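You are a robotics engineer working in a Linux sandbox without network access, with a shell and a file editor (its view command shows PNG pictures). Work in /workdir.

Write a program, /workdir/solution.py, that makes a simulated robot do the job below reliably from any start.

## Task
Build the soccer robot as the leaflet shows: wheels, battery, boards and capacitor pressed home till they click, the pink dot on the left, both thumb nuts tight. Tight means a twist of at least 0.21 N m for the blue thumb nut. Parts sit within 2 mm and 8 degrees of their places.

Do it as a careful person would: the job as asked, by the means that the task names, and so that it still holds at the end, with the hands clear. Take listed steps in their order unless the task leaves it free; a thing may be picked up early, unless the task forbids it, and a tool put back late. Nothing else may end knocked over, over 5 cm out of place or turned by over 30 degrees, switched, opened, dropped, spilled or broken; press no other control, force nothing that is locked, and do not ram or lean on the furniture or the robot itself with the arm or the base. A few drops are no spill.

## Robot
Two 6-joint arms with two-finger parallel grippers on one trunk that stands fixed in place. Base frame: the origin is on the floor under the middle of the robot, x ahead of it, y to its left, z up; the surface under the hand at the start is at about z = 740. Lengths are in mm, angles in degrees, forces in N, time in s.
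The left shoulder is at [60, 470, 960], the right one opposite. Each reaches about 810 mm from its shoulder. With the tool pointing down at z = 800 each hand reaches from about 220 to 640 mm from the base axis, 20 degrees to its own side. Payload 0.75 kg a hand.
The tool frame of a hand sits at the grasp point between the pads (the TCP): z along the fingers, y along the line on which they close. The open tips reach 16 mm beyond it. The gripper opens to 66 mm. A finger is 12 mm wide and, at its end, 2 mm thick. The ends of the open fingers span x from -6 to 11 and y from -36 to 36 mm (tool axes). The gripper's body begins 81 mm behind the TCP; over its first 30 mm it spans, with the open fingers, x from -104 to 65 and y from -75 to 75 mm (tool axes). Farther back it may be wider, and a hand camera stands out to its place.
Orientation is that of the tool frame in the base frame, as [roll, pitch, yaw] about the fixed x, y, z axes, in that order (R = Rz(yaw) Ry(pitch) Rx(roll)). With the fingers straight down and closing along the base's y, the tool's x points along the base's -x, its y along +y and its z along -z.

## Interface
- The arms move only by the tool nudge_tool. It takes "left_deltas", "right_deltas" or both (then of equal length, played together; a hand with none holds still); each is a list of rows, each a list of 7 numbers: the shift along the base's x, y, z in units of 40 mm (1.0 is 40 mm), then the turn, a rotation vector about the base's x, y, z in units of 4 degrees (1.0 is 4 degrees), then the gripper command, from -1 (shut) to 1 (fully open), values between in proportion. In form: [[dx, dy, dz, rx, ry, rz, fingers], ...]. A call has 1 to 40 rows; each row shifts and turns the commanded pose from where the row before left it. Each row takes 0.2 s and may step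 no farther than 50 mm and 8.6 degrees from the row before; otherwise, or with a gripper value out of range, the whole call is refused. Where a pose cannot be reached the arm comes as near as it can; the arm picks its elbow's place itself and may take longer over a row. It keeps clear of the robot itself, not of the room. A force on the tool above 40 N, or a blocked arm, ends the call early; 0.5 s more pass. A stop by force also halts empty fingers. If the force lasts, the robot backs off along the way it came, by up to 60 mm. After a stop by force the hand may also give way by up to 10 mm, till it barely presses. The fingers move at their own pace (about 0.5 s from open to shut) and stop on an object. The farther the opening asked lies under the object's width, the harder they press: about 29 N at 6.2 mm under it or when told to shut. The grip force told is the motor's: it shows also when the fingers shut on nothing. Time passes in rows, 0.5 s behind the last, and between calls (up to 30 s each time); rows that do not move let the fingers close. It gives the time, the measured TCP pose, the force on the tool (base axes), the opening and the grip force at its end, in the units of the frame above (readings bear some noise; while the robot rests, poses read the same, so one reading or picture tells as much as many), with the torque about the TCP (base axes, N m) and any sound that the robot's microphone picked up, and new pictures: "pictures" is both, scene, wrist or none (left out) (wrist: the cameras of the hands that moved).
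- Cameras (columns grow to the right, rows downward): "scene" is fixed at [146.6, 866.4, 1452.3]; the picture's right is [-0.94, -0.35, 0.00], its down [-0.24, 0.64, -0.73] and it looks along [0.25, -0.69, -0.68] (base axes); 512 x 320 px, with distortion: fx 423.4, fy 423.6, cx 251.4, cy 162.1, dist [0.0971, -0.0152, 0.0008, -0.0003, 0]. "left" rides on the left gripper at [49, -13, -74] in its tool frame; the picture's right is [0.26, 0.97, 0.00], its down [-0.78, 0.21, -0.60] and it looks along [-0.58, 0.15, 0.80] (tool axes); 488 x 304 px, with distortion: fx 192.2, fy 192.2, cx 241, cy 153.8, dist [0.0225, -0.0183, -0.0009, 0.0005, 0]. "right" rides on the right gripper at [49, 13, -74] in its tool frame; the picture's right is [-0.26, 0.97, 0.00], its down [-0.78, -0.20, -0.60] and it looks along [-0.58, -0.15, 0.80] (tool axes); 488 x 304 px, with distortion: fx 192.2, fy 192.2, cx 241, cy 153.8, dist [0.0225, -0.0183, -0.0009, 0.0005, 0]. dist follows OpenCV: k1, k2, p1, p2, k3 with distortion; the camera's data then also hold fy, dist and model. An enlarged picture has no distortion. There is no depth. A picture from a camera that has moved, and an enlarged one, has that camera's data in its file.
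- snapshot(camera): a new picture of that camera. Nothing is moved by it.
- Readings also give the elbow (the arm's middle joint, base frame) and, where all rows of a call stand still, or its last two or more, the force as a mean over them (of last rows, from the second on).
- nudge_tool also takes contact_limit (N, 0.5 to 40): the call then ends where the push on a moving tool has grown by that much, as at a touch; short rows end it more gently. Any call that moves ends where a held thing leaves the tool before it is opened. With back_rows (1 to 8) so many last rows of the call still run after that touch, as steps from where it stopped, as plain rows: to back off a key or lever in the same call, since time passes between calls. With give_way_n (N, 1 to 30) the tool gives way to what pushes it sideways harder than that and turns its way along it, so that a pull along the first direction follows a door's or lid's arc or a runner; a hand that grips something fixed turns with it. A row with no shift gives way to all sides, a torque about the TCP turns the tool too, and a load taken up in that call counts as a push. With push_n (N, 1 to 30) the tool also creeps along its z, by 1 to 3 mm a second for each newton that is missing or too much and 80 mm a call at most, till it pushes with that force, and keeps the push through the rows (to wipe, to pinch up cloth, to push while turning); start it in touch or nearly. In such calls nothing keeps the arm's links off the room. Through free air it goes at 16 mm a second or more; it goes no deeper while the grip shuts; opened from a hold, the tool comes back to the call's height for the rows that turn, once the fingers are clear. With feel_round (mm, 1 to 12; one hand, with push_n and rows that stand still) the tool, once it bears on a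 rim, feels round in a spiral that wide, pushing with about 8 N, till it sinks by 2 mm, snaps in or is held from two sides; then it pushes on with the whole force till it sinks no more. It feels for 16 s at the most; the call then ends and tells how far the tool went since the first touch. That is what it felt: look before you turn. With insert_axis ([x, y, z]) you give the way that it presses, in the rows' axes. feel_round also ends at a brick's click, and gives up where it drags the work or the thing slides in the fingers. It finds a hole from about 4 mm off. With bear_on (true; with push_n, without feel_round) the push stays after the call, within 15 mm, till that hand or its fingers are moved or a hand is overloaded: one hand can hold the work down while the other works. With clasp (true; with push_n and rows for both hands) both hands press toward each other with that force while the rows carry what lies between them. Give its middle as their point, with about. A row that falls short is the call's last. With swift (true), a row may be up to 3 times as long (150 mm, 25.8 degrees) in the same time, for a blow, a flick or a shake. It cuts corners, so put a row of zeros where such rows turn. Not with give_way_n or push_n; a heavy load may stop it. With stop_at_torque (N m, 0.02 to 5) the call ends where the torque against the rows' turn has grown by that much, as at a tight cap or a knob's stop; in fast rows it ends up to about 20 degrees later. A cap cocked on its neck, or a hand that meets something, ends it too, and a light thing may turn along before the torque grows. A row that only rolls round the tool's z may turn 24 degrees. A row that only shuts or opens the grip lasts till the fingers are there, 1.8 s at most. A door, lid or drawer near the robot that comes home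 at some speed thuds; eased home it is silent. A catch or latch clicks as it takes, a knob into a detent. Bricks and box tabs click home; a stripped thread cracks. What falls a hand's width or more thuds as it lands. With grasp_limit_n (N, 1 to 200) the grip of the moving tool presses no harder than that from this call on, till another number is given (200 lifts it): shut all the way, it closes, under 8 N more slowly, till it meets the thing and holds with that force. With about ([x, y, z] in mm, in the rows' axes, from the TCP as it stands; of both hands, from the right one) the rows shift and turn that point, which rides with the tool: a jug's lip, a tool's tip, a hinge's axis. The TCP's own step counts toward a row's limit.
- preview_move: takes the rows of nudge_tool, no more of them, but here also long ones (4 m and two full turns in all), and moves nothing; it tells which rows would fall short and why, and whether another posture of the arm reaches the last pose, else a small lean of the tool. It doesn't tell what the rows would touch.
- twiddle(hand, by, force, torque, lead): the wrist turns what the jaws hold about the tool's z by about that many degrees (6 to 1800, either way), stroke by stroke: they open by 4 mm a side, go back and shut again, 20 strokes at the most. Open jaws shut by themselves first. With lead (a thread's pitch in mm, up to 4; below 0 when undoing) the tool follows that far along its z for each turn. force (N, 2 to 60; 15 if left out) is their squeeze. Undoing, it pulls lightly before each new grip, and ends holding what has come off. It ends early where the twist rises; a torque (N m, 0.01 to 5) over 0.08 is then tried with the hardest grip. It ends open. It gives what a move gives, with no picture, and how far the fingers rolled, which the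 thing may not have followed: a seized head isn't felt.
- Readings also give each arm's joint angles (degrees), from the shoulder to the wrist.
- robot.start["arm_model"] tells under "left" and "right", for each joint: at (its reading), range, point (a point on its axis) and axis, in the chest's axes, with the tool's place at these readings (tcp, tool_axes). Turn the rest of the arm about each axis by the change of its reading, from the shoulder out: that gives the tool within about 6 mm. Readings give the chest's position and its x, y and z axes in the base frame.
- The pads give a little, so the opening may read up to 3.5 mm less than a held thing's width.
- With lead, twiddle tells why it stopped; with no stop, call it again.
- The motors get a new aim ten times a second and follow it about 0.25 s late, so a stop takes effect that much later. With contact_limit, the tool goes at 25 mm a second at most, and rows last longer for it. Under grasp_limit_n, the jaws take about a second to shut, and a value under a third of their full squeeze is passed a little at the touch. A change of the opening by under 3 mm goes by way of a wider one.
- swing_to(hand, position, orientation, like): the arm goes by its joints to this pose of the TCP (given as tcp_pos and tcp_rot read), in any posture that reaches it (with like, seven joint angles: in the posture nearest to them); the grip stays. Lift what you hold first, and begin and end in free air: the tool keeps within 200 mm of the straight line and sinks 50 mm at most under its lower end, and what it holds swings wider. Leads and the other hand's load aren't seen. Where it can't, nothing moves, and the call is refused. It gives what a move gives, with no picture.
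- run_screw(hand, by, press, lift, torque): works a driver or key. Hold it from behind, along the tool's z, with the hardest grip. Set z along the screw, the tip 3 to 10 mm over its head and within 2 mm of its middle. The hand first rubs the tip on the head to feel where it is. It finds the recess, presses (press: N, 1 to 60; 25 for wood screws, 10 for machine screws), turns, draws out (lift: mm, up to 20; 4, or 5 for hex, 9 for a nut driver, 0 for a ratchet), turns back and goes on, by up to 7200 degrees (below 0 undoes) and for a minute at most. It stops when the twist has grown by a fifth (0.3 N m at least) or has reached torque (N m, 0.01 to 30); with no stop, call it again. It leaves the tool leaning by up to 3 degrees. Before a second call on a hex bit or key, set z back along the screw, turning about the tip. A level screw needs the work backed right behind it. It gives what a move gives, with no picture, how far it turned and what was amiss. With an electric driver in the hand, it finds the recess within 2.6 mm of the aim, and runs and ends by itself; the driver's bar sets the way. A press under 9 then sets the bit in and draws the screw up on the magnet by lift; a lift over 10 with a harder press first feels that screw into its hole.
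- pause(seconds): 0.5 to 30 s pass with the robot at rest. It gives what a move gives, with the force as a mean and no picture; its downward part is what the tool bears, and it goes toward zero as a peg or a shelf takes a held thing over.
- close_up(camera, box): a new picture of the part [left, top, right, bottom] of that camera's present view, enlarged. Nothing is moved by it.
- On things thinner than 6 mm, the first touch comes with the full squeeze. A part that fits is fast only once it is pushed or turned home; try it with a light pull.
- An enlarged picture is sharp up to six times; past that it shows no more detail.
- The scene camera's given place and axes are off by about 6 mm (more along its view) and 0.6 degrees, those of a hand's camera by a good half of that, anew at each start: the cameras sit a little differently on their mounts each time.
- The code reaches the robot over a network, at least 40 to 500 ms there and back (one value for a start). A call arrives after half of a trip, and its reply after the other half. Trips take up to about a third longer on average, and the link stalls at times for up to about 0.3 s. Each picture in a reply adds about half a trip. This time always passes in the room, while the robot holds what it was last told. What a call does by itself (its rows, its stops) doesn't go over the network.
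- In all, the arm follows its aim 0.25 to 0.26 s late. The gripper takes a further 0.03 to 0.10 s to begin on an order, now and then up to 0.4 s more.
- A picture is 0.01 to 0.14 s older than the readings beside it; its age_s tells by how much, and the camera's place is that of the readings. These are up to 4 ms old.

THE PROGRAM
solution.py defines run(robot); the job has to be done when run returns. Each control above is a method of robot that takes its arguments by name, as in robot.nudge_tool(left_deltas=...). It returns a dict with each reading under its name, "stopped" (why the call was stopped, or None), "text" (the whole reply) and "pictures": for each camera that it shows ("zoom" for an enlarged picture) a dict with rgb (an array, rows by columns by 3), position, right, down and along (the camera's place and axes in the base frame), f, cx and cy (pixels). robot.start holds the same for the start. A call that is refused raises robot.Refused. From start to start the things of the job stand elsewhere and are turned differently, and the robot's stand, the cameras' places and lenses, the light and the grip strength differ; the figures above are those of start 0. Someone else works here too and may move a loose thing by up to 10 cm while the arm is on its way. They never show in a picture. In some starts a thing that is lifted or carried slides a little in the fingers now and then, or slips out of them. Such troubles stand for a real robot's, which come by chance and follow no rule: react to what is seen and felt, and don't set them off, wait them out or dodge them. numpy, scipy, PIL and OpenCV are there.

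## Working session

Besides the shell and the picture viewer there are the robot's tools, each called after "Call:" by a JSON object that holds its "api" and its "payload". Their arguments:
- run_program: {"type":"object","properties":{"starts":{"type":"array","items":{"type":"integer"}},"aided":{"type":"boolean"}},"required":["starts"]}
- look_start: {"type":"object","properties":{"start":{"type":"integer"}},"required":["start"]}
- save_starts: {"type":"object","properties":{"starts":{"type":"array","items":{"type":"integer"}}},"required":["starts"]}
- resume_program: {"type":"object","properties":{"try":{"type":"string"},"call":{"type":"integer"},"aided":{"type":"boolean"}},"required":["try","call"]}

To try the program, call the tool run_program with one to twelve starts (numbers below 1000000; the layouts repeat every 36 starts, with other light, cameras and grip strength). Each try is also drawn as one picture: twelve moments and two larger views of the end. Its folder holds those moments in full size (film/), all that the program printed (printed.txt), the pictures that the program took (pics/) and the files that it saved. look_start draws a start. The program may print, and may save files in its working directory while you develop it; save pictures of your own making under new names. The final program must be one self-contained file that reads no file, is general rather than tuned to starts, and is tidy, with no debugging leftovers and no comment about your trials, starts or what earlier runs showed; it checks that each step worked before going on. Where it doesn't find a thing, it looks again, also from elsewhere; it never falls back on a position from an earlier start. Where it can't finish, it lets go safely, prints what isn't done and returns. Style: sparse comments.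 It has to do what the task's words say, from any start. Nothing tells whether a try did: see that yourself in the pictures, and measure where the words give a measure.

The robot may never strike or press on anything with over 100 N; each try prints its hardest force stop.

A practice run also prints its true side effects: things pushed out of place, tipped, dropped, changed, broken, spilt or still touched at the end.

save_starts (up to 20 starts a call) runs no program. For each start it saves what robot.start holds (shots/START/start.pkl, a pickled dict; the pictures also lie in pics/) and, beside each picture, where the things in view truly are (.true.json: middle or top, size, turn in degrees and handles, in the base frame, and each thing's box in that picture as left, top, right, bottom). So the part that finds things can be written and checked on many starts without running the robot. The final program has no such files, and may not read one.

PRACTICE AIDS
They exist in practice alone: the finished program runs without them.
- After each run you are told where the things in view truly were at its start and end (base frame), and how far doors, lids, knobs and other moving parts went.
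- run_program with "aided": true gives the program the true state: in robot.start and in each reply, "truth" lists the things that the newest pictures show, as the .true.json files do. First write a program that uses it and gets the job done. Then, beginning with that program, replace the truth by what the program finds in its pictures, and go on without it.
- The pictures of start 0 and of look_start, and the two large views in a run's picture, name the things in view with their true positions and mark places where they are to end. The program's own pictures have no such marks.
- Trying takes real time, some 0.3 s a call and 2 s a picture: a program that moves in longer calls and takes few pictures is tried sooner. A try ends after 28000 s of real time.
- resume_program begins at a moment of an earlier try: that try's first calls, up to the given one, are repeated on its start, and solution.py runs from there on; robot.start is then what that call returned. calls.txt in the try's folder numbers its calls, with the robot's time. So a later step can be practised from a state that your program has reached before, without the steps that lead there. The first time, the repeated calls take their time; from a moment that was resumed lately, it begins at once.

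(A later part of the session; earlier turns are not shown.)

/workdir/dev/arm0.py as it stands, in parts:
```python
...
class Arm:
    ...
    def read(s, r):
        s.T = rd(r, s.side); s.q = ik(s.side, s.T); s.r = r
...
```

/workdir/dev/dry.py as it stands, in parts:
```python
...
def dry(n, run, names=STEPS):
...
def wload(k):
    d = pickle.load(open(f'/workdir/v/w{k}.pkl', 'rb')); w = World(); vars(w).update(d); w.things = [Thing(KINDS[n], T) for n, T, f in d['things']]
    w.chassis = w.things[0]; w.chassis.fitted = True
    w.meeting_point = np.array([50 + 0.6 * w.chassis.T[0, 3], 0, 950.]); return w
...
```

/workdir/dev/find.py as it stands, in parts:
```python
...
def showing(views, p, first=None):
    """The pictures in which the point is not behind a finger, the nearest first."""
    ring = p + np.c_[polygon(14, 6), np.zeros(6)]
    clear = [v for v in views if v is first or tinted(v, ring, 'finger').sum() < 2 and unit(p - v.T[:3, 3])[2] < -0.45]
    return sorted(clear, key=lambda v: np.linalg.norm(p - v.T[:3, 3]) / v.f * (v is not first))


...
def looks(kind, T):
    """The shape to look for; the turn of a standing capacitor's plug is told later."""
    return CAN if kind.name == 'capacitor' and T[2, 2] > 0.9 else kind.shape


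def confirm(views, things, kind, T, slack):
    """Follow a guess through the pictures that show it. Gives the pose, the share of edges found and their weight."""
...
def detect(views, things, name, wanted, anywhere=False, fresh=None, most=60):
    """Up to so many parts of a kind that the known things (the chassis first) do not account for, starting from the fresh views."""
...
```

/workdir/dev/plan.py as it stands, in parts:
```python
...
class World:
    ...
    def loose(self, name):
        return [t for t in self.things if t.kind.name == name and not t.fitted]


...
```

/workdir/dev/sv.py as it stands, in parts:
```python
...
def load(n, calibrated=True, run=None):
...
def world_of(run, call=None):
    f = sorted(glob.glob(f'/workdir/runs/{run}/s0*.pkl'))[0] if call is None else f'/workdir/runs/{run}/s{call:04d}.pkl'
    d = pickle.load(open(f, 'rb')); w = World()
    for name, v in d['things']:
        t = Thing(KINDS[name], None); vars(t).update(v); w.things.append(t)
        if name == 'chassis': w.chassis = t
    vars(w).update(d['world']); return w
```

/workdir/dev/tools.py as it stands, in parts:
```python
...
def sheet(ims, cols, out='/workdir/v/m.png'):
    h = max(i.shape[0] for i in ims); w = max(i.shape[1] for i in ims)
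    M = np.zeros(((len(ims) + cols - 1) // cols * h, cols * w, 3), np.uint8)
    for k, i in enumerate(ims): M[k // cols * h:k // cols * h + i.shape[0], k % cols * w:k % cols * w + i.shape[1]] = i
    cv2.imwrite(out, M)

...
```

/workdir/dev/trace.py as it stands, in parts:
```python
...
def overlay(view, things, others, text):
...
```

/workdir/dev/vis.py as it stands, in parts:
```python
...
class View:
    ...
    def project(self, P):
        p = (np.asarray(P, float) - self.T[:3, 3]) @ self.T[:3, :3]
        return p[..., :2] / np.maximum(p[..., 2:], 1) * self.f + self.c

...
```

```bash
cd /workdir; sed -n 1,430p dev/job.py
```

```text
# ---------------------------------------------------------------- the work

# Places (x, y, z), yaw and tilt of the left hand from which its camera takes in the table; the last four are spares.
OVERVIEWS = ((330, 530, 1070, -90, 0), (330, 460, 1070, -120, -20), (555, 390, 1070, -120, -20), (555, 530, 1070, -90, -10),
             (465, 180, 1020, 30, -20), (330, 180, 1070, -30, -10), (375, 250, 1070, -90, -20),
             (510, 250, 1070, 60, 12), (240, 180, 1070, 0, 12), (300, 330, 1000, -30, 0), (450, 400, 1000, 0, 0))
CLICKS = ('wheel', 'battery', 'capacitor', 'blue', 'red')
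LANDMARKS = ('motor', 'deck', 'solenoid', 'battery', 'bar')
# Twists (N m) on a thumb nut: one that shows that it is down, the least that is asked, and one that leaves no doubt.
SEATED, TIGHT, FIRM = 0.13, 0.21, 0.33
# How far short of its seat a part that does not click may be let go.
LET_GO = {'solenoid': 4, 'motor': 9, 'deck': 12, 'spacer': 45, 'bar': 10, 'nut': 6}


class Lost(Trouble):
    """The part is not in the hand, or not where it was."""


class Missing(Trouble):
    """Trying again cannot help."""


class Shifted(Trouble):
    """The chassis is not where it was."""


def overview_pose(side, spot):
    x, y, z, yaw, tilt = spot
    k = 1 if side == 'left' else -1
    return pose((x, k * y, z), turn(Z * k * yaw) @ turn(-Y * tilt) @ DOWN)


def box_round(thing, T=None, margin=0.):
    shape = thing.kind.shape
    corners = np.array(np.meshgrid(*np.c_[shape.lo - margin, shape.hi + margin])).reshape(3, -1).T
    return apply(thing.T if T is None else T, corners)


def in_place(thing, T, doubt):
    off = misfit(thing.kind, thing.T, T)
    return np.linalg.norm(off[:3] * (1, 1, 0.3 if thing.kind.name == 'nut' else 1)) < 1.3 + 0.7 * doubt and np.linalg.norm(off[3:]) < 4 + 2 * doubt


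def bias(view, p):
    """Covariance of what no fit can tell: edges that lie a little off the model's put a thing nearer or farther."""
    sight = np.r_[p - view.T[:3, 3], 0, 0, 0]
    return spread([0.25] * 6) + np.outer(sight, sight) / 110 ** 2


class Job:
    def __init__(self, robot):
        self.robot, self.world, self.searches, self.just_found = robot, World(), [], False
        self.arms = {side: Arm(robot, side) for side in SIDES}
        for side in SIDES:
            self.arms[side].partner = self.arms[OTHER[side]]

    # ---- moving

    def route(self, arm, goal):
        """Joint readings that lead to the goal clear of everything, lifted as far as that takes."""
        world, side, other = self.world, arm.side, arm.partner
        points = np.vstack(world.around(SHOULDER[side], 1100, world.carried))
        tall = thin(points[points[:, 2] > TABLE + 60], 20)
        borne = apply(other.T @ inv(other.hold.grip), other.held.kind.points) if other.held else points[:0]
        points = thin(np.vstack([points, borne, apply(other.T, gripper(other.side, 66).points)]), 7)
        bodies = [(gripper(side, opened(max(arm.width, 33 * arm.grip + 33), 1)), EYE)]
        if arm.held:
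            bodies.append((arm.held.kind.bounds, inv(arm.hold.grip)))

        def room(q):
            T = fk(side, q + arm.offsets)
            near = points[np.abs(points - T[:3, 3]).max(1) < 270]
            gaps = [min(clearance(shape, T @ H, near), apply(T @ H, shape.tips)[:, 2].min() - TABLE) for shape, H in bodies]
            return min(*gaps, limb_gap(side, q, tall), arms_gap(side, q + arm.offsets, other.side, other.q + other.offsets) / 3)

        ends = np.array([arm.q, goal])
        apart = np.abs(np.diff(ends, axis=0)[0]) @ (8, 8, 5, 3, 3, 1.2)
        s = (1 - np.cos(np.linspace(0, np.pi, int(apart / 45) + 4)))[:, None] / 2
        floor = np.minimum(10, np.minimum(room(arm.q) - 1 + s * apart / 12, room(goal) - 1 + (1 - s) * apart / 12))[:, 0]
        best = -np.inf, None
        for lift, draw in ((0, 0), (30, 0), (70, 0), (120, 30), (180, 80), (120, 150), (250, 150)):
            path = ends[0] + s * (ends[1] - ends[0])
            if lift:
                u = np.linspace(0, 1, len(s))
                for k in range(1, len(s) - 1):
                    path[k, :3] = raised(side, path[k], *np.multiply((lift, draw), min(1, 3.5 * u[k], 3.5 - 3.5 * u[k])))
            gap = min(room(q) - f for q, f in zip(path[1:-1], floor[1:-1]))
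            best = max(best, (gap, path), key=lambda b: b[0])
            if gap >= 0:
                break
        trace('route', side, best[0], lift, len(s))
        if best[0] < -6:
            raise Trouble('no free way for the %s arm' % side)
        return best[1][1:]

    def travel(self, arm, G):
        q = arm.aim(G)
        if np.isnan(q).any():
            raise Trouble('a pose is out of reach')
        if arm.adrift:
            arm.anchor()
        arm.follow(self.route(arm, q))
        self.check(arm)
        if np.linalg.norm(arm.miss(G) / (9, 9, 9, 1.3, 1.3, 1.3)) > 1:
            trace('note', 'anchoring', arm.miss(G))
            arm.anchor()
            arm.follow([q])
            self.check(arm)

    def check(self, arm):
        stopped, thing = arm.reply['stopped'], arm.held
        if arm.way_out and 'snap' in arm.heard:
            return
        if thing and (arm.width < max(arm.hold.width - 9, 0.4 * arm.hold.width - 1.5) or 'left the tool' in str(stopped) and arm.width < arm.hold.width - 1):
            self.drop(arm)
        if stopped:
            raise Trouble('the %s arm was stopped: %s' % (arm.side, stopped))

    def drop(self, arm):
        thing, arm.held = arm.held, None
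        self.world.lose(thing, arm.T[:3, 3])
        raise Lost('the %s slipped out' % thing.kind.name)

    def rest(self, arm):
        k = 1 if arm.side == 'left' else -1
        if k * arm.T[1, 3] < 420 or arm.T[2, 3] < 930:
            self.travel(arm, pose((380, 470 * k, 980), DOWN))

    # ---- seeing

    def scenery(self, view, *without):
        things = [(t.kind.shape, t.T) for t in self.world.things if t not in without and t is not self.world.carried]
        for arm in self.arms.values():
            things.append((fingers_shape(round(arm.width, 1)), view.tool if arm is view.arm else arm.T))
            if arm is not view.arm:
                things.append((palm(arm.side), arm.T))
            if arm.held and arm.held not in without:
                things.append((arm.held.kind.shape, arm.T @ inv(arm.hold.grip)))
        eye, ahead = view.T[:3, 3], view.rays(view.size / 2)
        cone = np.arctan(np.linalg.norm(view.size) / 2 / view.f)
        return [(shape, T) for shape, T in things for to in [apply(T, shape.mid) - eye]
                if np.arccos(unit(to) @ ahead) < cone + np.arcsin(min(1, shape.radius / np.linalg.norm(to)))]

    def find(self, view, thing, slack, hunt, T=None, fix=EYE):
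        """Like locate, for a part that is looked for at T, with the rest of the scene moved by fix."""
        T = thing.T if T is None else T
        others = [(shape, U if U is view.tool else fix @ U) for shape, U in self.scenery(view, thing)]
        found, share, cov = locate(view, thing.kind.shape, T, others, slack, hunt, spins=(0, 7.5, -7.5) if thing.kind.name == 'wheel' else (0,))
        trace('find', view, [(thing.kind.shape, found)], others, share, found, T, cov)
        return found, share, cov

    def sight(self, view, fix=EYE, *without):
        """The correction that lays the assembly as it is known on the one in this picture, or None, and its covariance."""
        chassis = self.world.chassis
        riders = [t for t in self.world.things if t.fitted and t.kind.name in LANDMARKS and t not in without]
        others = [(shape, U if U is view.tool else fix @ U) for shape, U in self.scenery(view, chassis, *riders)]
        T, share, cov = locate(view, chassis.kind.shape, fix @ chassis.T, others, (2, 2, 2, .6, .6, .8), 9,
                               [(t.kind.shape, inv(chassis.T) @ t.T) for t in riders])
        trace('sight', view, [(t.kind.shape, T @ inv(chassis.T) @ t.T) for t in (chassis, *riders)], others, share, T, chassis.T, cov)
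        return T @ inv(chassis.T) if share > 0.6 else None, cov

    def grope(self, arm, view, tool, fix=EYE, doubt=0):
        """Look for the held part where the hand at tool should have it. It may have swung between the pads."""
        thing, T, pads = arm.held, tool @ inv(arm.hold.grip), apply(tool, (PAD, 0, TIP - 4))
        lever = carried(np.eye(3), apply(T, thing.kind.shape.mid) - pads)
        slack = lever @ spread((1.5, .4, 1.5, 1, 4, 1), tool) @ lever.T + spread((0, 0, 0, 0, 0, 5 * (thing.kind.name == 'capacitor')), T) + doubt
        best = T, 0.35, slack
        for swung in (0, 10, -10, 22, -22, 38, -38):
            found = self.find(view, thing, slack, 8, nudged(T, np.r_[0, 0, 0, swung * tool[:3, 1]], pads), fix)
            if found[1] > best[1] + 0.07:
                best = found
            if best[1] > 0.6:
                break
        return best

    def feel(self, arm, view, fix=EYE):
        """Measure how the part sits in the hand. Gives the covariance of that."""
        T, share, cov = self.grope(arm, view, view.tool, fix)
        arm.hold = arm.hold._replace(grip=inv(T) @ view.tool)
        if share < 0.4 and arm.width < 1:
            self.drop(arm)
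        return cov

    def viewpoints(self, point, tilts, distance):
        """Arm, tool pose and direction of view for the easy poses from which a free hand sees this point."""
        points = thin(np.vstack(self.world.around(point, 500)), 8)
        for arm in (a for a in self.arms.values() if not a.held):
            for yaw, tilt, roll in np.array(np.meshgrid(range(-120, 121, 20), tilts, (0, 60, -60))).reshape(3, -1).T:
                G = self.view_pose(arm, point, yaw, tilt, roll, distance)
                q, eye = ik(arm.side, G), (G @ arm.camera)[:3, 3]
                if strain(q) < 4 and G[2, 3] > TABLE + 60 and clearance(gripper(arm.side, 66), G, points) > 11 and limb_gap(arm.side, q, points) > 15:
                    way, along = unit(point - eye), (point - points) @ unit(point - eye)
                    blocked = ((np.linalg.norm(np.cross(points - point, way), axis=1) < 14) & (along > 35)).sum()
                    yield strain(q) / 3 + abs(roll) / 90 + min(blocked, 12) / 3, arm, G, way

    def glances(self, point, radius, tilts, distance, count):
        """Close pictures of a place from directions as different as can be had."""
        options, ways = list(self.viewpoints(point, tilts, distance)), []
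        while options and len(ways) < count:
            _, arm, G, way = min(options, key=lambda o: o[0] + 6 * max([o[3] @ w for w in ways], default=0))
            options = [o for o in options if o[3] @ way < 0.94]
            try:
                self.rest(arm.partner)
                arm.grip = 1.
                self.travel(arm, G)
            except Lost:
                raise
            except Trouble:
                continue
            ways.append(way)
            arm.send([arm.cmd])
            yield arm.look(point + radius * np.vstack([np.eye(3), -np.eye(3)]))

    def study(self, thing):
        """Take a closer look at a part whose pose is in doubt."""
        world, name = self.world, thing.kind.name
        views = list(self.glances(thing.centre, thing.kind.shape.radius + 14, (30, 45, 60), 230, 4 if name == 'capacitor' else 3))
        others = [t for t in world.things if t is not thing]
        T, share, _ = confirm(views, others, thing.kind, thing.T, (4, 4, 3, 3, 3, 5))
        found = detect(views, others, name, 1, thing.centre[2] > TABLE + 42, most=10) + [Thing(thing.kind, *settled(thing.kind, T), share)]
        found = max((t for t in found if np.linalg.norm(t.centre - thing.centre) < 30), key=lambda t: t.surety)
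        trace('note', 'studied', name, len(views), '%.2f %.2f' % (share, found.surety), misfit(found.kind, thing.T, found.T))
        if found.surety > 0.5:
            thing.T, thing.slack = found.T, found.slack
        elif len(views) > 1:
            world.lose(thing, thing.centre)
            raise Lost('the %s is not where it was' % name)
        if name == 'capacitor':
            thing.T, thing.slack = keyed(views, others, thing.T), (*thing.slack[:5], 1 if thing.T[2, 2] > 0.9 else 4)
        thing.studied = True

    def search(self, name):
        """Look for missing parts of a kind, first round where one was last known."""
        world, views = self.world, []
        near = np.r_[world.last_seen.get(name, world.chassis.centre)[:2], TABLE]

        def remoteness(option):
            p = apply(inv(overview_pose(*option) @ self.arms[option[0]].camera), near)
            return np.linalg.norm(p) + 500 * np.linalg.norm(np.maximum(np.abs(p[:2] / max(p[2], 1) - (0, -0.5)) - (0.9, 0.15), 0))
        for side, spot in sorted(((side, spot) for side in SIDES for spot in OVERVIEWS), key=remoteness):
            views.append(self.overview(side, spot))
            found = detect(views[-8:], world.things, name, world.missing(name), True, views[-2:], 12) if len(views) > 1 else []
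            found = [t for t in found if t.surety > 0.7 - 0.025 * len(views)]
            if found:
                trace('note', 'refound', name, len(views), *[(t.centre, round(t.surety, 2), t.T[2, :3]) for t in found])
                world.things += found
                taken = cKDTree(np.vstack([apply(t.T, t.kind.points) for t in found]))
                world.clutter = world.clutter[taken.query(world.clutter)[0] > 10]
                return

    def relocate(self):
        """Find the chassis anew, with all that is on it."""
        world, chassis = self.world, self.world.chassis
        built = [t for t in world.things if t.fitted]
        for arm in self.arms.values():
            self.rest(arm)
        for view in self.glances(chassis.centre, 125, (20, 35), 290, 3):
            riders = [(t.kind.shape, inv(chassis.T) @ t.T) for t in built if t.kind.name in LANDMARKS]
            T, share, _ = locate(view, chassis.kind.shape, chassis.T, self.scenery(view, *built), (8, 8, 4, 3, 3, 4), 35, riders, (0, 8, -8, 16, -16))
            trace('note', 'relocated', share, misfit(chassis.kind, chassis.T, T))
            if share > 0.6:
                move = T @ inv(chassis.T)
                for t in built:
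                    t.T = move @ t.T
                self.just_found = True
                return

    # ---- taking

    def take(self, thing, hold):
        arm, kind = self.arms[hold.side], thing.kind
        self.rest(arm.partner)
        G = hold.part @ hold.grip
        arm.grip = 1.
        thing.failed.append(hold)
        self.travel(arm, back(G, STANDOFF))
        for distance, slack in ((22, thing.slack), (0, np.multiply(thing.slack, (.4, .4, .6, .7, .7, .4)))):
            T, share, _ = self.find(arm.look(box_round(thing, margin=3 * slack[0])), thing, slack, 3 * slack[0])
            if share < 0.45:
                self.world.lose(thing, thing.centre)
                raise Lost('the %s is not where it was' % kind.name)
            G, thing.T = nudged(G, misfit(kind, thing.T, T), thing.centre), T
            arm.grip = opened(hold.width) / 33 - 1
            arm.line(back(G, distance), pace=10)
            self.check(arm)
        if np.linalg.norm(arm.miss(G)[:3]) < 9:
            arm.settle(G, 1.8, tries=2)
        if np.linalg.norm(arm.miss(G)[:3]) > 4.5:
            tips = gripper(arm.side, opened(hold.width)).points
            self.world.clutter = np.vstack([self.world.clutter, apply(arm.T @ pose(4 * Z), tips[tips[:, 2] > 5])])
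            arm.adrift = True
            raise Trouble('something keeps the hand from the %s' % kind.name)
        arm.fingers(0)
        trace('note', 'gripped', kind.name, arm.width, hold.width, arm.miss(G))
        if abs(arm.width - hold.width + 1.5) > 4.5:
            thing.studied, thing.surety = False, 0
            raise Trouble('the %s is not in the grip' % kind.name)
        arm.held = self.world.carried = thing
        aligning = np.degrees(np.cross(thing.T[:3, :3] @ hold.grip[:3, 1], G[:3, 1]))
        aligning -= thing.T[:3, 2] * (aligning @ thing.T[:3, 2]) * (kind.name == 'capacitor')
        T = nudged(thing.T, np.r_[0, 0, 0, aligning], apply(G, (PAD, 0, TIP - 4)))
        arm.hold = hold._replace(grip=inv(T) @ G @ pose(apply(inv(G), arm.T[:3, 3]) * (1, 0, 1)))
        (way, stroke), thing.exit = thing.exit, (Z, 37)
        thing.failed.pop()
        arm.line(pose(way * (stroke + 8)) @ arm.T, pace=10, free=False)
        self.check(arm)
        self.feel(arm, arm.look(box_round(thing, arm.T @ inv(arm.hold.grip), 6)))

    def hand_over(self, giver, taker_hold):
        thing, taker = giver.held, self.arms[taker_hold.side]
        cost, T = meeting(self.world, thing.kind, giver.hold, taker_hold, True)
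        thing.failed.append(taker_hold)
        if T is None:
            raise Trouble('the hands cannot meet')
        self.rest(taker)
        self.travel(giver, T @ giver.hold.grip)
        taker.grip = 1.
        self.travel(taker, back(T @ taker_hold.grip, STANDOFF))
        view = giver.look(box_round(thing, T, 10))
        view.on_table = False
        self.feel(giver, view)
        T = giver.T @ inv(giver.hold.grip)
        for distance, slack in ((22, (3, 3, 3, 1.2, 1.2, 1.2)), (0, (1.2, 1.2, 1.2, 1, 1, 1))):
            view = taker.look(box_round(thing, T, 20))
            view.on_table = False
            hand = fingers_shape(round(giver.width, 1))
            others = [(s, U) for s, U in self.scenery(view, thing) if s is not hand or U is view.tool]
            found, share, cov = locate(view, thing.kind.shape, T, others, slack, 12, [(hand, giver.hold.grip)], good=0.6)
            trace('meet', view, [(thing.kind.shape, found), (hand, found @ giver.hold.grip)], others, share, found, T, cov)
            if share > 0.4:
                T = found
            taker.grip = opened(taker_hold.width) / 33 - 1
            taker.line(back(T @ taker_hold.grip, distance), pace=10)
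            self.check(taker)
        taker.settle(T @ taker_hold.grip, 1.5, tries=2)
        taker.fingers(0)
        trace('note', 'taken', taker.width, taker_hold.width, taker.miss(T @ taker_hold.grip))
        if abs(taker.width - taker_hold.width + 1.5) > 4.5:
            raise Trouble('the %s did not change hands' % thing.kind.name)
        giver.fingers(opened(giver.hold.width, 9))
        taker.held, taker.hold, giver.held = thing, thing.failed.pop(), None
        giver.line(back(giver.T, STANDOFF), pace=10)
        self.rest(giver)
        view = taker.look(box_round(thing, taker.T @ inv(taker_hold.grip), 6))
        view.on_table = False
        self.feel(taker, view)

    # ---- putting

    def promise(self, arm, T, camera, doubt):
        """The covariance that is left of doubt about the held part at T once it and the assembly have been seen from there."""
        part, centre = (arm.held.kind.shape, T), apply(T, arm.held.kind.shape.mid)
        view = View(dict(rgb=np.zeros((304, 488, 3)), f=500, cx=244, cy=402, position=camera[:3, 3],
                         **dict(zip(('right', 'down', 'along'), camera[:3, :3].T))))
        built = [t for t in self.world.things if t.fitted]
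        scene = [part, (gripper(arm.side, round(arm.width)), T @ arm.hold.grip), *((t.kind.shape, t.T) for t in built)]
        cov = bias(view, centre)
        for group in ([0], [k for k, t in enumerate(built, 2) if t.kind.name in ('chassis', 'deck')]):
            H = np.eye(6) / 400
            for k in group:
                e = Edges(view, *scene[k], scene[:k] + scene[k + 1:], 8, 60)
                if len(e.P) > 5:
                    W, _, across = e.place(scene[k][1])
                    J = edge_rows(view, W, across, centre)
                    H = H + 0.5 * J.T @ (J * e.weight[:, None])
            cov = cov + np.linalg.inv(H)
        return np.linalg.inv(np.linalg.inv(doubt) + np.linalg.inv(cov))

    def lookouts(self, arm, seat, goal, doubt):
        """Poses of the free hand from which its camera sees what the hand's own cannot, the best first."""
        kind, watcher, entry = arm.held.kind, arm.partner, pose(goal.way * (goal.stroke + 12)) @ seat
        point = apply(entry, kind.shape.mid) - goal.way * (kind.lead + 60 * (kind.name == 'deck'))
        tip = carried(np.eye(3), -goal.way * kind.lead)
        tip = np.vstack([(np.eye(3) - 0.8 * np.outer(goal.way, goal.way)) @ tip[:3],
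                         max(0.15, kind.shape.radius / 80 - 0.5) * (np.eye(3) - kind.round * np.outer(seat[:3, 2], seat[:3, 2])) @ tip[3:]])
        postures = [ik(arm.side, U) for U in (arm.T, seat @ arm.hold.grip, back(seat @ arm.hold.grip, STANDOFF))]
        spots = [(cost + distance / 120, V, sight * distance) for distance in np.add((190, 245, 300), max(kind.shape.radius - 35, 0))
                 for cost, _, V, sight in self.viewpoints(point, (35, 50, 62), distance)]
        options = []
        for cost, V, sight in sorted(spots, key=lambda s: s[0]):
            if options and cost + 2.5 > min(o[0] for o in options):
                break
            q = ik(watcher.side, V)
            if all(unit(sight) @ unit(o[2]) < 0.98 for o in options) and all(arms_gap(watcher.side, q, arm.side, r) > 27 for r in postures) and limb_gap(
                    arm.side, postures[0], np.linspace(point - sight, point, 12)) > 15:
                options.append((cost + 5 * np.sqrt(np.trace(tip @ self.promise(arm, entry, V @ watcher.camera, doubt) @ tip.T)), V, sight, cost))
        trace('note', 'watch', len(options), np.sqrt(np.trace(tip @ doubt @ tip.T)), *[(round(o[3], 1), round((o[0] - o[3]) / 5, 1), o[2].round()) for o in sorted(options, key=lambda o: o[0])[:1]])
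        return [o[1] for o in sorted(options, key=lambda o: o[0])]

    def watch(self, arm, seat, goal, fixes):
        """Bring the free hand's camera to bear on the seat as well, if there is a way."""
        for V in self.lookouts(arm, seat, goal, self.aim_at(arm, seat, goal, fixes)[2])[:3]:
            try:
                self.travel(arm.partner, V)
            except Trouble:
                continue
            arm.partner.send([arm.partner.cmd])
            fixes[arm.partner] = EYE, None
            return

    def glimpse(self, arm, eye, seat, fixes):
        """A picture of the held part and its seat, and the covariance (about the part) with which this eye knows the chassis, or None."""
        thing, T = arm.held, arm.T @ inv(arm.hold.grip)
        centre = apply(T, thing.kind.shape.mid)
        view = eye.look(np.vstack([box_round(thing, T, 5), box_round(thing, seat, 38)]))
        fix, cov = self.sight(view, fixes[eye][0])
        if fix is not None:
            fixes[eye] = fix, cov
        elif fixes[eye][1] is None:
            return view, None
        else:
            cov = fixes[eye][1] + spread((.5, .5, .5, .2, .2, .3))
        lever = carried(np.eye(3), centre - self.world.chassis.centre)
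        return view, 2 * lever @ cov @ lever.T + bias(view, centre)

    def aim_at(self, arm, seat, goal, fixes):
        """Look at the part and its seat with the cameras in fixes. Gives the tool's pose at the seat, the part's leading point and the covariance."""
        kind, way, watcher = arm.held.kind, goal.way, arm.partner
        view, own = self.glimpse(arm, arm, seat, fixes)
        in_hand = 2 * self.feel(arm, view, fixes[arm][0])
        doubt = in_hand + (spread((2, 2, 2, .6, .6, 1)) if own is None else own)
        tool = inv(fixes[arm][0]) @ arm.T
        T = tool @ inv(arm.hold.grip)
        view, other = self.glimpse(arm, watcher, seat, fixes) if watcher in fixes else (None, None)
        if other is not None:
            fix = fixes[watcher][0]
            seen, share, cov = self.grope(arm, view, fix @ tool, fix, spread((2.5, 2.5, 2.5, 1, 1, 1)))
            if share > 0.45:
```

```bash
cd /workdir; sed -n 431,850p dev/job.py
```

```text
                centre, gain = apply(T, kind.shape.mid), np.linalg.inv(doubt + 2 * cov + other)
                news = misfit(kind, T, inv(fix) @ seen)
                trace('note', 'news', news, news @ gain @ news, in_hand @ gain @ news)
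                arm.hold = arm.hold._replace(grip=inv(nudged(T, in_hand @ gain @ news, centre)) @ tool)
                T, doubt = nudged(T, doubt @ gain @ news, centre), doubt - doubt @ gain @ doubt
        elif own is None and watcher in fixes and not self.just_found:
            raise Shifted('the chassis is not where it was')
        height = np.clip(-misfit(kind, T, seat)[:3] @ way, 0, goal.stroke)
        miss = misfit(kind, T, pose(way * height) @ seat)
        trace('note', 'aim', miss, np.sqrt(np.diag(doubt)))
        G = pose(-way * height) @ nudged(arm.T, miss, apply(arm.T @ inv(arm.hold.grip), kind.shape.mid))
        return G, apply(inv(arm.hold.grip), kind.shape.mid) - kind.lead * way @ arm.T[:3, :3], doubt

    def approach(self, arm, seat, goal, fixes):
        """Bring the part just before its seat, in one direction, so that the joints' friction does not turn round."""
        way, aside = goal.way, np.zeros(3)
        for attempt in range(3):
            for height in (12, 6, 2.5):
                if height > 3:
                    G, lead, _ = self.aim_at(arm, seat, goal, fixes)
                arm.creep(pose(way * (goal.stroke + height) + aside) @ G, lead, way)
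                self.check(arm)
                off = arm.miss(G, lead)[:3]
                left, off = -off @ way, off - way * (off @ way)
                aside = np.clip(aside + 0.35 * off * (height < 10), -1.5, 1.5)
                trace('note', 'near', left - goal.stroke, off, arm.miss(G, lead)[3:], arm.force)
                if left < goal.stroke + 3.5 and height < 10:
                    break
            if np.linalg.norm(off) < 1.4 + 0.4 * attempt or attempt == 2:
                return pose(aside) @ G, lead
            arm.line(pose(way * (goal.stroke + 19)) @ G, pace=8)

    def slide(self, arm, G, lead, goal, rocks=()):
        """Lead the part toward its seat, rocking it by these amounts where it catches."""
        way, rocks, lag, idle = goal.way, list(rocks), 4.5, arm.force @ goal.way
        left = aim = -arm.miss(G, lead)[:3] @ way
        while left > -1 and 'snap' not in arm.heard:
            step = 2.5 if left > goal.stroke - 8 or left < 8 or left - aim > 2 else min(9, left - 5)
            aim = max(min(aim, left) - step, left - max(step, lag), -4)
            arm.creep(pose(way * aim) @ G, lead, way, free=False)
            was, left = left, -arm.miss(G, lead)[:3] @ way
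            trace('note', 'down', aim, left, arm.miss(pose(way * left) @ G, lead), arm.force, arm.heard)
            self.check(arm)
            if was - left < 0.9 and (left - aim > lag - 1.3 or aim == -4):
                if arm.force @ way < idle + 2 and lag < 7 and aim > -4:
                    lag += 2
                    continue
                if left < (LET_GO['motor'] - 1 if arm.held.kind.name == 'motor' else 2.5) or not rocks:
                    return
                arm.rock(pose(way * aim) @ G, lead, way, rocks.pop(0))
                left = -arm.miss(G, lead)[:3] @ way
                trace('note', 'rocked', left, arm.miss(pose(way * left) @ G, lead), arm.force, arm.heard)
                self.check(arm)

    def release(self, arm):
        arm.relax()
        arm.fingers(opened(arm.hold.width, 5))
        arm.held = self.world.carried = None
        arm.line(back(arm.T, 30), pace=8, free=False)
        arm.grip = 1.
        arm.line(pose(Z * 15) @ back(arm.T, 20))

    def insert(self, arm, seat, goal, fixes):
        """Try to bring the held part home. Tells whether it is far enough in to be let go."""
        name, way, left = arm.held.kind.name, goal.way, np.inf
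        G, lead = self.approach(arm, seat, goal, fixes)
        for rocks in ([1.3], [2.2], [1.5], []):
            self.slide(arm, G, lead, goal, rocks)
            if 'snap' in arm.heard:
                return True
            G, lead, _ = self.aim_at(arm, seat, goal, fixes)
            was, left = left, -arm.miss(G, lead)[:3] @ way
            trace('note', 'left', left, arm.miss(pose(way * left) @ G, lead), arm.force, arm.heard)
            if np.linalg.norm(arm.miss(G)[3:]) > 7:
                return left < LET_GO.get(name, 0)
            if left < (goal.stroke - 5 if name in CLICKS else LET_GO[name] if name == 'motor' else 1.5) or left > was - 0.8:
                break
        if name not in CLICKS or left > goal.stroke - 4 or np.linalg.norm(np.cross(arm.miss(G, lead)[:3], way)) > 3.5:
            return left < LET_GO.get(name, 0)
        for force in range(6, 13 if name == 'wheel' else 25, 3):
            arm.push(G, -way * force, lead)
            trace('note', 'push', force, arm.miss(G, lead), arm.force, arm.heard, arm.reply['stopped'])
            self.check(arm)
            if 'snap' in arm.heard:
                return True
        arm.relax()
        return 'snap' in arm.heard

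    def put(self, arm, goal):
        thing, way, name = arm.held, goal.way, arm.held.kind.name
        place = min((Station(self.world, arm.side, thing, goal, arm.hold, askew).best(0) for askew in (False, True)), key=lambda h: h.cost)
        thing.failed.append(arm.hold)
        if not np.isfinite(place.cost):
            raise Trouble('the %s cannot be put on its place with this grip' % name)
        self.rest(arm.partner)
        poses = [pose(way * (goal.stroke + height)) @ place.part @ arm.hold.grip for height in (32, 21)]
        self.travel(arm, min(poses, key=lambda G: strain(ik(arm.side, G)) // 3 if np.isfinite(strain(ik(arm.side, G))) else np.inf))
        arm.heard = ''
        if not goal.final:
            self.feel(arm, arm.look(box_round(thing, arm.T @ inv(arm.hold.grip), 8)))
            G = place.part @ arm.hold.grip
            arm.line(pose(way * goal.stroke) @ G, pace=8)
            self.slide(arm, pose(-2 * way) @ G, np.zeros(3), goal)
            thing.T, thing.slack, thing.failed = place.part, (4, 4, 1.5, .5, .5, 5), []
            return self.release(arm)
        above = pose(way * (goal.stroke + 21)) @ place.part
        arm.line(above @ arm.hold.grip, pace=8)
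        self.check(arm)
        fixes = {arm: (EYE, None)}
        self.watch(arm, place.part, goal, fixes)
        arm.way_out = way, apply(above, thing.kind.shape.mid)
        for twist, lift in ((0, 0.4), (4, 1.2), (-4, 0), (8, 0.8), (-8, 0))[:5 if name == 'capacitor' else 3]:
            if self.insert(arm, pose(Z * lift * (name == 'wheel')) @ place.part @ spin(Z, twist * (name == 'capacitor')), goal, fixes):
                break
            self.withdraw(arm)
        else:
            raise Trouble('the %s does not go in' % name)
        snapped, arm.way_out, self.just_found = 'snap' in arm.heard, None, False
        thing.T, thing.fitted = goal.T, True
        self.release(arm)
        self.verify(thing, goal, list(fixes)[::-1], snapped)

    def withdraw(self, arm):
        """Draw the held part straight back out of its seat."""
        way, clear = arm.way_out
        if arm.adrift:
            arm.relax()
        gap = (clear - apply(arm.T @ inv(arm.hold.grip), arm.held.kind.shape.mid)) @ way
        arm.line(pose(way * max(gap, 2)) @ arm.T, pace=6, free=False)
        self.check(arm)
        if arm.adrift:
            arm.anchor()

    def measure(self, thing, first, within):
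        """Where a fitted part truly is, from as many sides as it takes to know it that well; None if it is not seen."""
        T, cov, seen = thing.T, spread((2, 2, 3, 3, 3, 3)), False
        for view in itertools.chain(first, self.glances(thing.centre, thing.kind.shape.radius + 45, (45, 60), 230, 3)):
            fix, _ = self.sight(view, EYE, thing)
            if fix is not None:
                found, share, tight = self.find(view, thing, cov, 10, fix @ T, fix)
                if share > 0.5:
                    T, cov, seen = inv(fix) @ found, tight + spread([0.25] * 6), True
                    trace('note', 'after', misfit(thing.kind, thing.T, T), np.sqrt(np.diag(cov)))
                    if cov[2, 2] < within ** 2 and in_place(thing, T, within):
                        break
        return T if seen else None

    def verify(self, thing, goal, eyes, snapped):
        """Make sure that the part has stayed in its place; if not, count it as loose again."""
        name, within = thing.kind.name, 2 if snapped or thing.kind.name == 'nut' else 0.7
        T = self.measure(thing, (eye.look(box_round(thing, margin=35)) for eye in eyes), within)
        if snapped if T is None else in_place(thing, T, within):
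            return
        thing.fitted = False
        if T is None:
            self.world.lose(thing, thing.centre)
            raise Lost('the %s is not in its place' % name)
        thing.T, thing.slack, thing.exit = T, (2, 2, 2, 2, 2, 2), (goal.way, goal.stroke + 12)
        raise Trouble('the %s does not sit in its place' % name)

    # ---- getting on

    def back_off(self, arm):
        """Open the fingers and draw them away from whatever is between them."""
        arm.relax()
        arm.fingers(opened(max(arm.width, 33 * arm.grip + 25), 8), grasp_limit_n=200)
        arm.line(back(arm.T, 35), pace=8, free=False)
        arm.grip = 1.
        arm.line(pose(Z * 20) @ back(arm.T, 10), free=False)

    def recover(self, trouble):
        """Bring the hands back into free air after a step has failed."""
        trace('note', 'TROUBLE', trouble)
        for arm in sorted(self.arms.values(), key=lambda a: a.held is not None):
            try:
                if arm.held and arm.way_out:
                    self.withdraw(arm)
                elif not arm.held and (arm.grip < 1 or arm.reply['stopped']):
                    self.back_off(arm)
            except Trouble:
                arm.anchor()
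            arm.way_out = None
        if isinstance(trouble, Shifted):
            self.relocate()

    def next_way(self, name):
        world = self.world
        arm = next((a for a in self.arms.values() if a.held), None)
        if arm:
            way = choose(world, [arm.held], world.goals(name), arm.hold) if arm.held.kind.name == name else NO_WAY
            return way if way.thing else set_down(world, arm.held, arm.hold)
        if not world.loose(name) and self.searches.count(name) < 5:
            self.searches.append(name)
            self.search(name)
        if not world.loose(name):
            raise Missing('the %s is nowhere to be seen' % name)
        for thing in world.loose(name):
            if not thing.studied and (name in SOCKETS or thing.surety < 0.62):
                self.study(thing)
        way = choose(world, world.loose(name), world.goals(name))
        if way.thing:
            return way
        wanted = np.array([t.centre for t in world.loose(name)] + [g.T[:3, 3] for g in world.goals(name)])
        for thing in sorted((t for t in world.things if not t.fitted), key=lambda t: np.linalg.norm(wanted - t.centre, axis=1).min())[:4]:
            way = aside(world, thing)
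            if way.thing:
                return way
        raise Missing('there is no way to fit the %s' % name)

    def carry_out(self, way):
        trace('note', 'WAY', way.thing.kind.name, way.hold.side, way.cost, way.goal and way.goal.final, way.taker and way.taker.side, way.hold.grip[:3, 2:].T.ravel())
        arm = self.arms[way.hold.side]
        if not arm.held:
            self.take(way.thing, way.hold)
            if way.goal and not way.goal.final:
                self.put(arm, way.goal)
        elif way.taker:
            self.hand_over(arm, way.taker)
        else:
            self.put(arm, way.goal)

    def persist(self, step, done, tries):
        """Repeat a step, recovering from what goes wrong in it, till it is done."""
        trouble = Trouble('it takes too many tries')
        for _ in range(tries):
            try:
                if done():
                    return
                step()
            except Missing:
                raise
            except (Trouble, self.robot.Refused) as error:
                trouble = error
                try:
                    self.recover(error)
                except (Trouble, self.robot.Refused):
                    continue
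        if not done():
            raise trouble

    def advance(self):
        """Make one move toward the first step of the leaflet that is not done."""
        slack = [t for t in self.world.things if t.fitted and t.kind.name == 'nut' and not t.tightened]
        if slack and not self.world.carried:
            return self.tighten(slack[0])
        self.carry_out(self.next_way(next(name for name in STEPS if self.world.goals(name))))

    def undone(self):
        """What is still to be done, one entry for each part."""
        todo = ['fit the ' + name for name in STEPS for _ in self.world.goals(name)]
        return todo + ['tighten the nut'] * (len(RODS) - sum(t.tightened for t in self.world.things))

    def build(self):
        while self.undone():
            left = len(self.undone())
            self.persist(self.advance, lambda: len(self.undone()) < left, 20)
            trace('step', self)

    def make_room(self):
        """Set aside the parts that the growing robot would run into or hem in."""
        world, todo = self.world, hemmed_in(self.world)
        trace('note', 'HEMMED', *[(t.kind.name, t.centre) for t in todo])

        def step():
            arm = next((a for a in self.arms.values() if a.held), None)
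            way = set_down(world, arm.held, arm.hold) if arm else aside(world, todo.pop())
            if way.thing:
                self.carry_out(way)
        self.persist(step, lambda: not todo and not world.carried, 4 + len(todo))

    # ---- tightening

    def close_on(self, arm, nut, start, fix):
        """Look how high the nut stands and bring the open fingers round it. Gives its frame for this arm, and the new fix."""
        view = arm.look(box_round(nut, margin=40))
        fix = next(f for f in (self.sight(view, fix, nut)[0], fix) if f is not None)
        T, share, _ = self.find(view, nut, (1, 1, 2, .3, .3, .1), 4, fix @ nut.T, fix)
        if share < 0.4:
            T = fix @ nut.T
        nut.T = nut.T @ pose(Z * apply(inv(fix @ nut.T), T[:3, 3]))
        base = pose(T[:3, 3], nut.T[:3, :3])
        arm.settle(base @ start, 1.5, tries=1)
        if np.linalg.norm(arm.miss(base @ start)[:3]) > 3:
            trace('note', 'anchoring', arm.miss(base @ start))
            arm.anchor()
            arm.settle(base @ start, 1.5, tries=2)
        return base, fix

    def wring(self, arm, base, start, span, idle):
        """Turn on in short steps. Gives the angle turned, the greatest twist and whether the pads rode over the nut's corners."""
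        angle, widths, twists, slipped = 0, [arm.width], [0], False
        while angle < span and max(twists) < FIRM and arm.width > widths[0] - 1.6:
            angle += 7.5 if twists[-1] < SEATED else 3.75
            arm.follow([arm.aim(base @ spin(Z, -angle) @ start)], free=False)
            self.check(arm)
            twists.append(arm.reply[arm.side + '_ft_torque'][2] - idle)
            widths.append(arm.width)
            if max(twists) > SEATED and (arm.width > min(widths) + 0.5 or arm.width < widths[0] - 1.3):
                span, slipped = min(span, angle + 30), True
        trace('note', 'wrung', angle, np.ptp(widths), slipped, arm.reply[arm.side + '_grip_force'], (100 * np.array(twists)).round().astype(int))
        return angle, max(twists), slipped

    def tighten(self, nut):
        """Run the nut down its rod, stroke by stroke, and turn on till it holds against a good twist."""
        side, start, span = turning_stroke(self.world, nut)
        arm, fix, heights, idle, resisted = self.arms[side], EYE, [], [0.06], 0
        trace('note', 'stroke', side, span, start[:3, 2])
        self.rest(arm.partner)
        arm.grip = opened(28, 10) / 33 - 1
        self.travel(arm, pose(Z * 25) @ nut.T @ start)
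        arm.line(nut.T @ start, pace=6)
        while resisted < (3 if nut.twist > TIGHT + 0.05 else 6):
            base, fix = self.close_on(arm, nut, start, fix)
            heights.append(apply(inv(self.world.chassis.T), nut.T[:3, 3])[2] - NUT_SEAT)
            if len(heights) > 70 or not resisted and len(heights) * span > 1400 and heights[-1] > heights[-int(1400 / span)] - 1.2:
                nut.fitted, nut.exit = heights[-1] < 3, (Z, 24)
                raise Trouble('the nut does not run down its thread')
            before = arm.miss(base @ start)
            arm.fingers(0, grasp_limit_n=200 if heights[-1] < 1.1 else 15)
            if abs(arm.width - 26.3) > 2.5:
                self.back_off(arm)
                self.verify(nut, Goal(nut.T, Z, 10), [arm], False)
                raise Trouble('the nut is not in the grip')
            if heights[-1] < 1.1:
                angle, twist, slipped = self.wring(arm, base, start, span, np.median(idle))
                nut.twist, resisted = max(nut.twist, twist), resisted + (1.5 if twist >= FIRM else slipped)
            else:
                angle = span
                arm.follow([arm.aim(base @ spin(Z, -a, -Z * a / 360) @ start) for a in np.arange(7.5, span + 1, 7.5)], free=False)
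                self.check(arm)
                idle.append(np.clip(arm.reply[side + '_ft_torque'][2], 0.03, 0.2))
            trace('note', 'turned', '%.2f' % heights[-1], before, arm.force, arm.reply[side + '_ft_torque'], arm.width, nut_truth(self))
            arm.fingers(opened(28, 10), grasp_limit_n=200)
            arm.follow([arm.aim(base @ spin(Z, -a, -Z * angle / 360) @ start) for a in np.linspace(angle, 0, int(angle / 8) + 2)[1:]])
            self.check(arm)
        nut.tightened = True
        self.back_off(arm)

    # ---- getting to know the arms

    def view_pose(self, arm, point, yaw, tilt, roll, distance):
        """A tool pose that shows the point in the part of the picture that the fingers leave free."""
        out = point - SHOULDER[arm.side]
        R = turn(Z * (np.degrees(np.arctan2(out[1], out[0])) + yaw)) @ turn(-Y * tilt) @ DOWN @ turn(Z * roll)
        return pose(point - R @ apply(arm.camera, unit((0, -0.5, 1)) * distance), R)

    def overview(self, side, spot):
        arm = self.arms[side]
        self.rest(arm.partner)
        arm.grip = 1.
        self.travel(arm, overview_pose(side, spot))
        arm.send([arm.cmd])
        if arm.mount is arm.nominal:
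            view = View(self.robot.close_up(camera=side, box=[120, 60, 360, 210])['pictures']['zoom'], arm.nominal)
            view.on_table = False
            T, share, cov = fit([view], fingers_shape(arm.width), EYE, slack=(5, 5, 5, .35, .35, .35), reach=8)
            trace('mount', view, [(fingers_shape(arm.width), T)], [], share, T, EYE, cov)
            if share > 0.6:
                arm.mount = inv(T) @ arm.nominal
        return arm.panorama()

    def gauge(self, view, sights, guess, rough):
        """Add this sight of the chassis to those by which the arms' errors are known."""
        chassis, arm = self.world.chassis, view.arm
        others = [(fingers_shape(round(view.width, 1)), arm.place(view).tool)]
        T, share, cov = chassis.T, 0, None
        for a in (0, 6, -6, 12, -12) if rough else (0,):
            start = nudged(chassis.T, np.r_[0, 0, 0, 0, 0, a], chassis.centre)
            T, share, cov = max((T, share, cov), fit([view], chassis.kind.shape, start, others, (20, 20, 20, 4, 4, 4), 8, 45), key=lambda f: f[1])
            if share > 0.7:
                break
        trace('calib', view, [(chassis.kind.shape, T)], others, share, T, chassis.T, spread((9,) * 6) if cov is None else cov)
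        if share > 0.55:
            sights.append((arm, view.q, inv(view.T) @ T, cov))
            chassis.T = calibrate(list(self.arms.values()), sights, chassis.T, guess)

    def calibrate(self, views, first):
        chassis, sights = self.world.chassis, []
        guess = chassis.T = pose((*chassis.T[:2, 3], TABLE + PLATE), turn(Z * rotvec(chassis.T)[2]))
        self.gauge(first, sights, guess, True)
        for arm in sorted(self.arms.values(), key=lambda a: a is not first.arm):
            self.rest(arm.partner)
            for wish in ((0, 20, 0), (30, 40, 0), (0, 55, 30), (-30, 40, 0), (0, 25, -100), (0, 30, 140)):
                poses = (self.view_pose(arm, chassis.centre, wish[0] * f, wish[1] + more, wish[2], 270) for more in (0, 10, 20, 30) for f in (1, 0.6))
                G = next((G for G in poses if strain(ik(arm.side, G)) < 6), None)
                if G is not None:
                    self.travel(arm, G)
                    arm.send([arm.cmd])
                    rough = sum(s[0] is arm for s in sights) < 2
                    self.gauge(arm.look(box_round(chassis, margin=25 if rough else 0)), sights, guess, rough)
            if sum(s[0] is arm for s in sights) < 2:
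                raise Trouble('the %s camera does not make out the chassis' % arm.side)
        for view in views:
            if view is not first and tinted(view.arm.place(view), box_round(chassis), 'finger').sum() < 3:
                self.gauge(view, sights, guess, False)
        for view in views:
            view.arm.place(view)

    def survey(self):
        """Look the table over, learn the arms' errors from the chassis and find the parts."""
        world, views = self.world, []
        for spots in (OVERVIEWS[:7], OVERVIEWS[7:]):
            views += [self.overview(side, spot) for side in SIDES for spot in spots]
            if world.chassis is None:
                first, T = spot_chassis(views)
                if first is None:
                    continue
                world.chassis = Thing(KINDS['chassis'], T)
                world.things, world.chassis.fitted = [world.chassis], True
                self.calibrate(views, first)
                world.meeting_point = np.array([50 + 0.6 * world.chassis.T[0, 3], 0, 950.])
            world.things = [world.chassis]
            for name, (count, *_) in MARKS.items():
                world.things += detect(views, world.things, name, count)
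            world.clutter, world.bare = carve(views, world.things)
            if not any(world.missing(name) for name in MARKS) and min(t.surety for t in world.things) > 0.57:
                break
        if world.chassis is None:
            raise Trouble('the chassis is nowhere to be seen')
        return views
```

```bash
cd /workdir; cat > dev/x4.py <<'E'
exec(open('/workdir/dev/dry.py').read().split("if __name__")[0])
n = 43
views, C = load(n, run='042'); w = wload(n % 36); old = world_of('042_start43')
ims = []
things = [t for t in w.things if t.kind.name != 'capacitor']
for t in (w.loose('capacitor')[0], old.loose('capacitor')[0]):
    print(t.T.round(2))
    T, share, weight = confirm(showing(views, t.centre)[:4], things, t.kind, t.T, (4, 4, 3, 3, 3, 5)); print(share, weight)
    for v in showing(views, t.centre)[:5]:
        uv = v.project(t.centre); im = overlay(v, [(looks(t.kind, t.T), T)], 2)
        ims.append(cv2.resize(cv2.getRectSubPix(im, (200, 200), tuple(map(float, uv * 2))), None, fx=1.3, fy=1.3))
sheet(ims, 5)
def trace(*a): 
    if a[0] == 'seed': print(a[2].round(), round(a[3], 2), round(a[4]))
detect(views, things, 'capacitor', 1)
E
./py dev/x4.py
```

```text
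[[   0.     -1.     -0.05  555.29]
 [  -0.01   -0.05    1.   -203.1 ]
 [  -1.     -0.     -0.01  753.21]
 [   0.      0.      0.      1.  ]]
0.5459978019965197 9.12344262295082
[[   1.      0.      0.04  478.75]
 [  -0.      1.      0.   -296.05]
 [  -0.04   -0.      1.    740.21]
 [   0.      0.      0.      1.  ]]
0.6431361942541172 25.040070921985823
[ 480. -294.  760.] 0.57 16
[ 291. -129.  760.] 0.0 0
[ 288. -148.  760.] 0.0 0
[ 246. -176.  760.] 0.0 0
[ 486. -349.  760.] 0.0 0
[480. 356. 760.] 0.44 1
[ 495. -385.  760.] 0.0 0
[273. 107. 760.] 0.0 0
[ 464. -359.  760.] 0.0 0
[ 283. -150.  760.] 0.0 0
[ 251. -378.  760.] 0.0 0
[237. 450. 760.] 0.0 0
[265. 379. 760.] 0.0 0
[ 488. -400.  760.] 0.0 0
[ 462. -393.  760.] 0.0 0
[ 258. -375.  760.] 0.0 0
[246. 393. 760.] 0.0 0
[ 479. -297.  760.] 0.56 15
[ 464. -398.  760.] 0.34 -16
[592. -93. 760.] 0.0 0
[ 461. -357.  760.] 0.0 0
[ 539. -168.  760.] 0.66 16
[476. 346. 760.] 0.0 0
[466. -31. 760.] 0.5 6
[ 482. -299.  760.] 0.58 18
[222. 330. 760.] 0.0 0
[477. 288. 760.] 0.0 0
[ 606. -254.  760.] 0.44 0
[549. 117. 760.] 0.34 3
[ 479. -298.  760.] 0.59 18
[746. -61. 760.] 0.0 0
[ 558. -223.  760.] 0.42 1
[741. 129. 760.] 0.0 0
[478. 229. 760.] 0.0 0
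[188. 251. 760.] 0.0 0
[529. -36. 760.] 0.49 6
[478. 227. 760.] 0.48 5
[ 561. -101.  760.] 0.0 0
[ 616. -565.  760.] 0.0 0
[ 567. -235.  760.] 0.0 0
[ 198. -542.  760.] 0.0 0
[582. -87. 760.] 0.0 0
[ 544. -197.  760.] 0.49 4
[602. -85. 760.] 0.0 0
[539. 123. 760.] 0.49 6
[ 291. -263.  760.] 0.0 0
[ 786. -149.  760.] 0.0 0
[241. 302. 760.] 0.0 0
[ 520. -615.  760.] 0.0 0
[488. 129. 760.] 0.0 0
[ 223. -637.  760.] 0.0 0
[479. 229. 760.] 0.45 2
[599. -82. 760.] 0.0 0
[ 516. -657.  760.] 0.27 0
[521. -38. 760.] 0.49 6
[488. -42. 760.] 0.51 8
[ 564. -680.  760.] 0.26 0
[479. 288. 760.] 0.0 0
[ 478. -278.  760.] 0.0 0
[ 171. -285.  760.] 0.0 0
```

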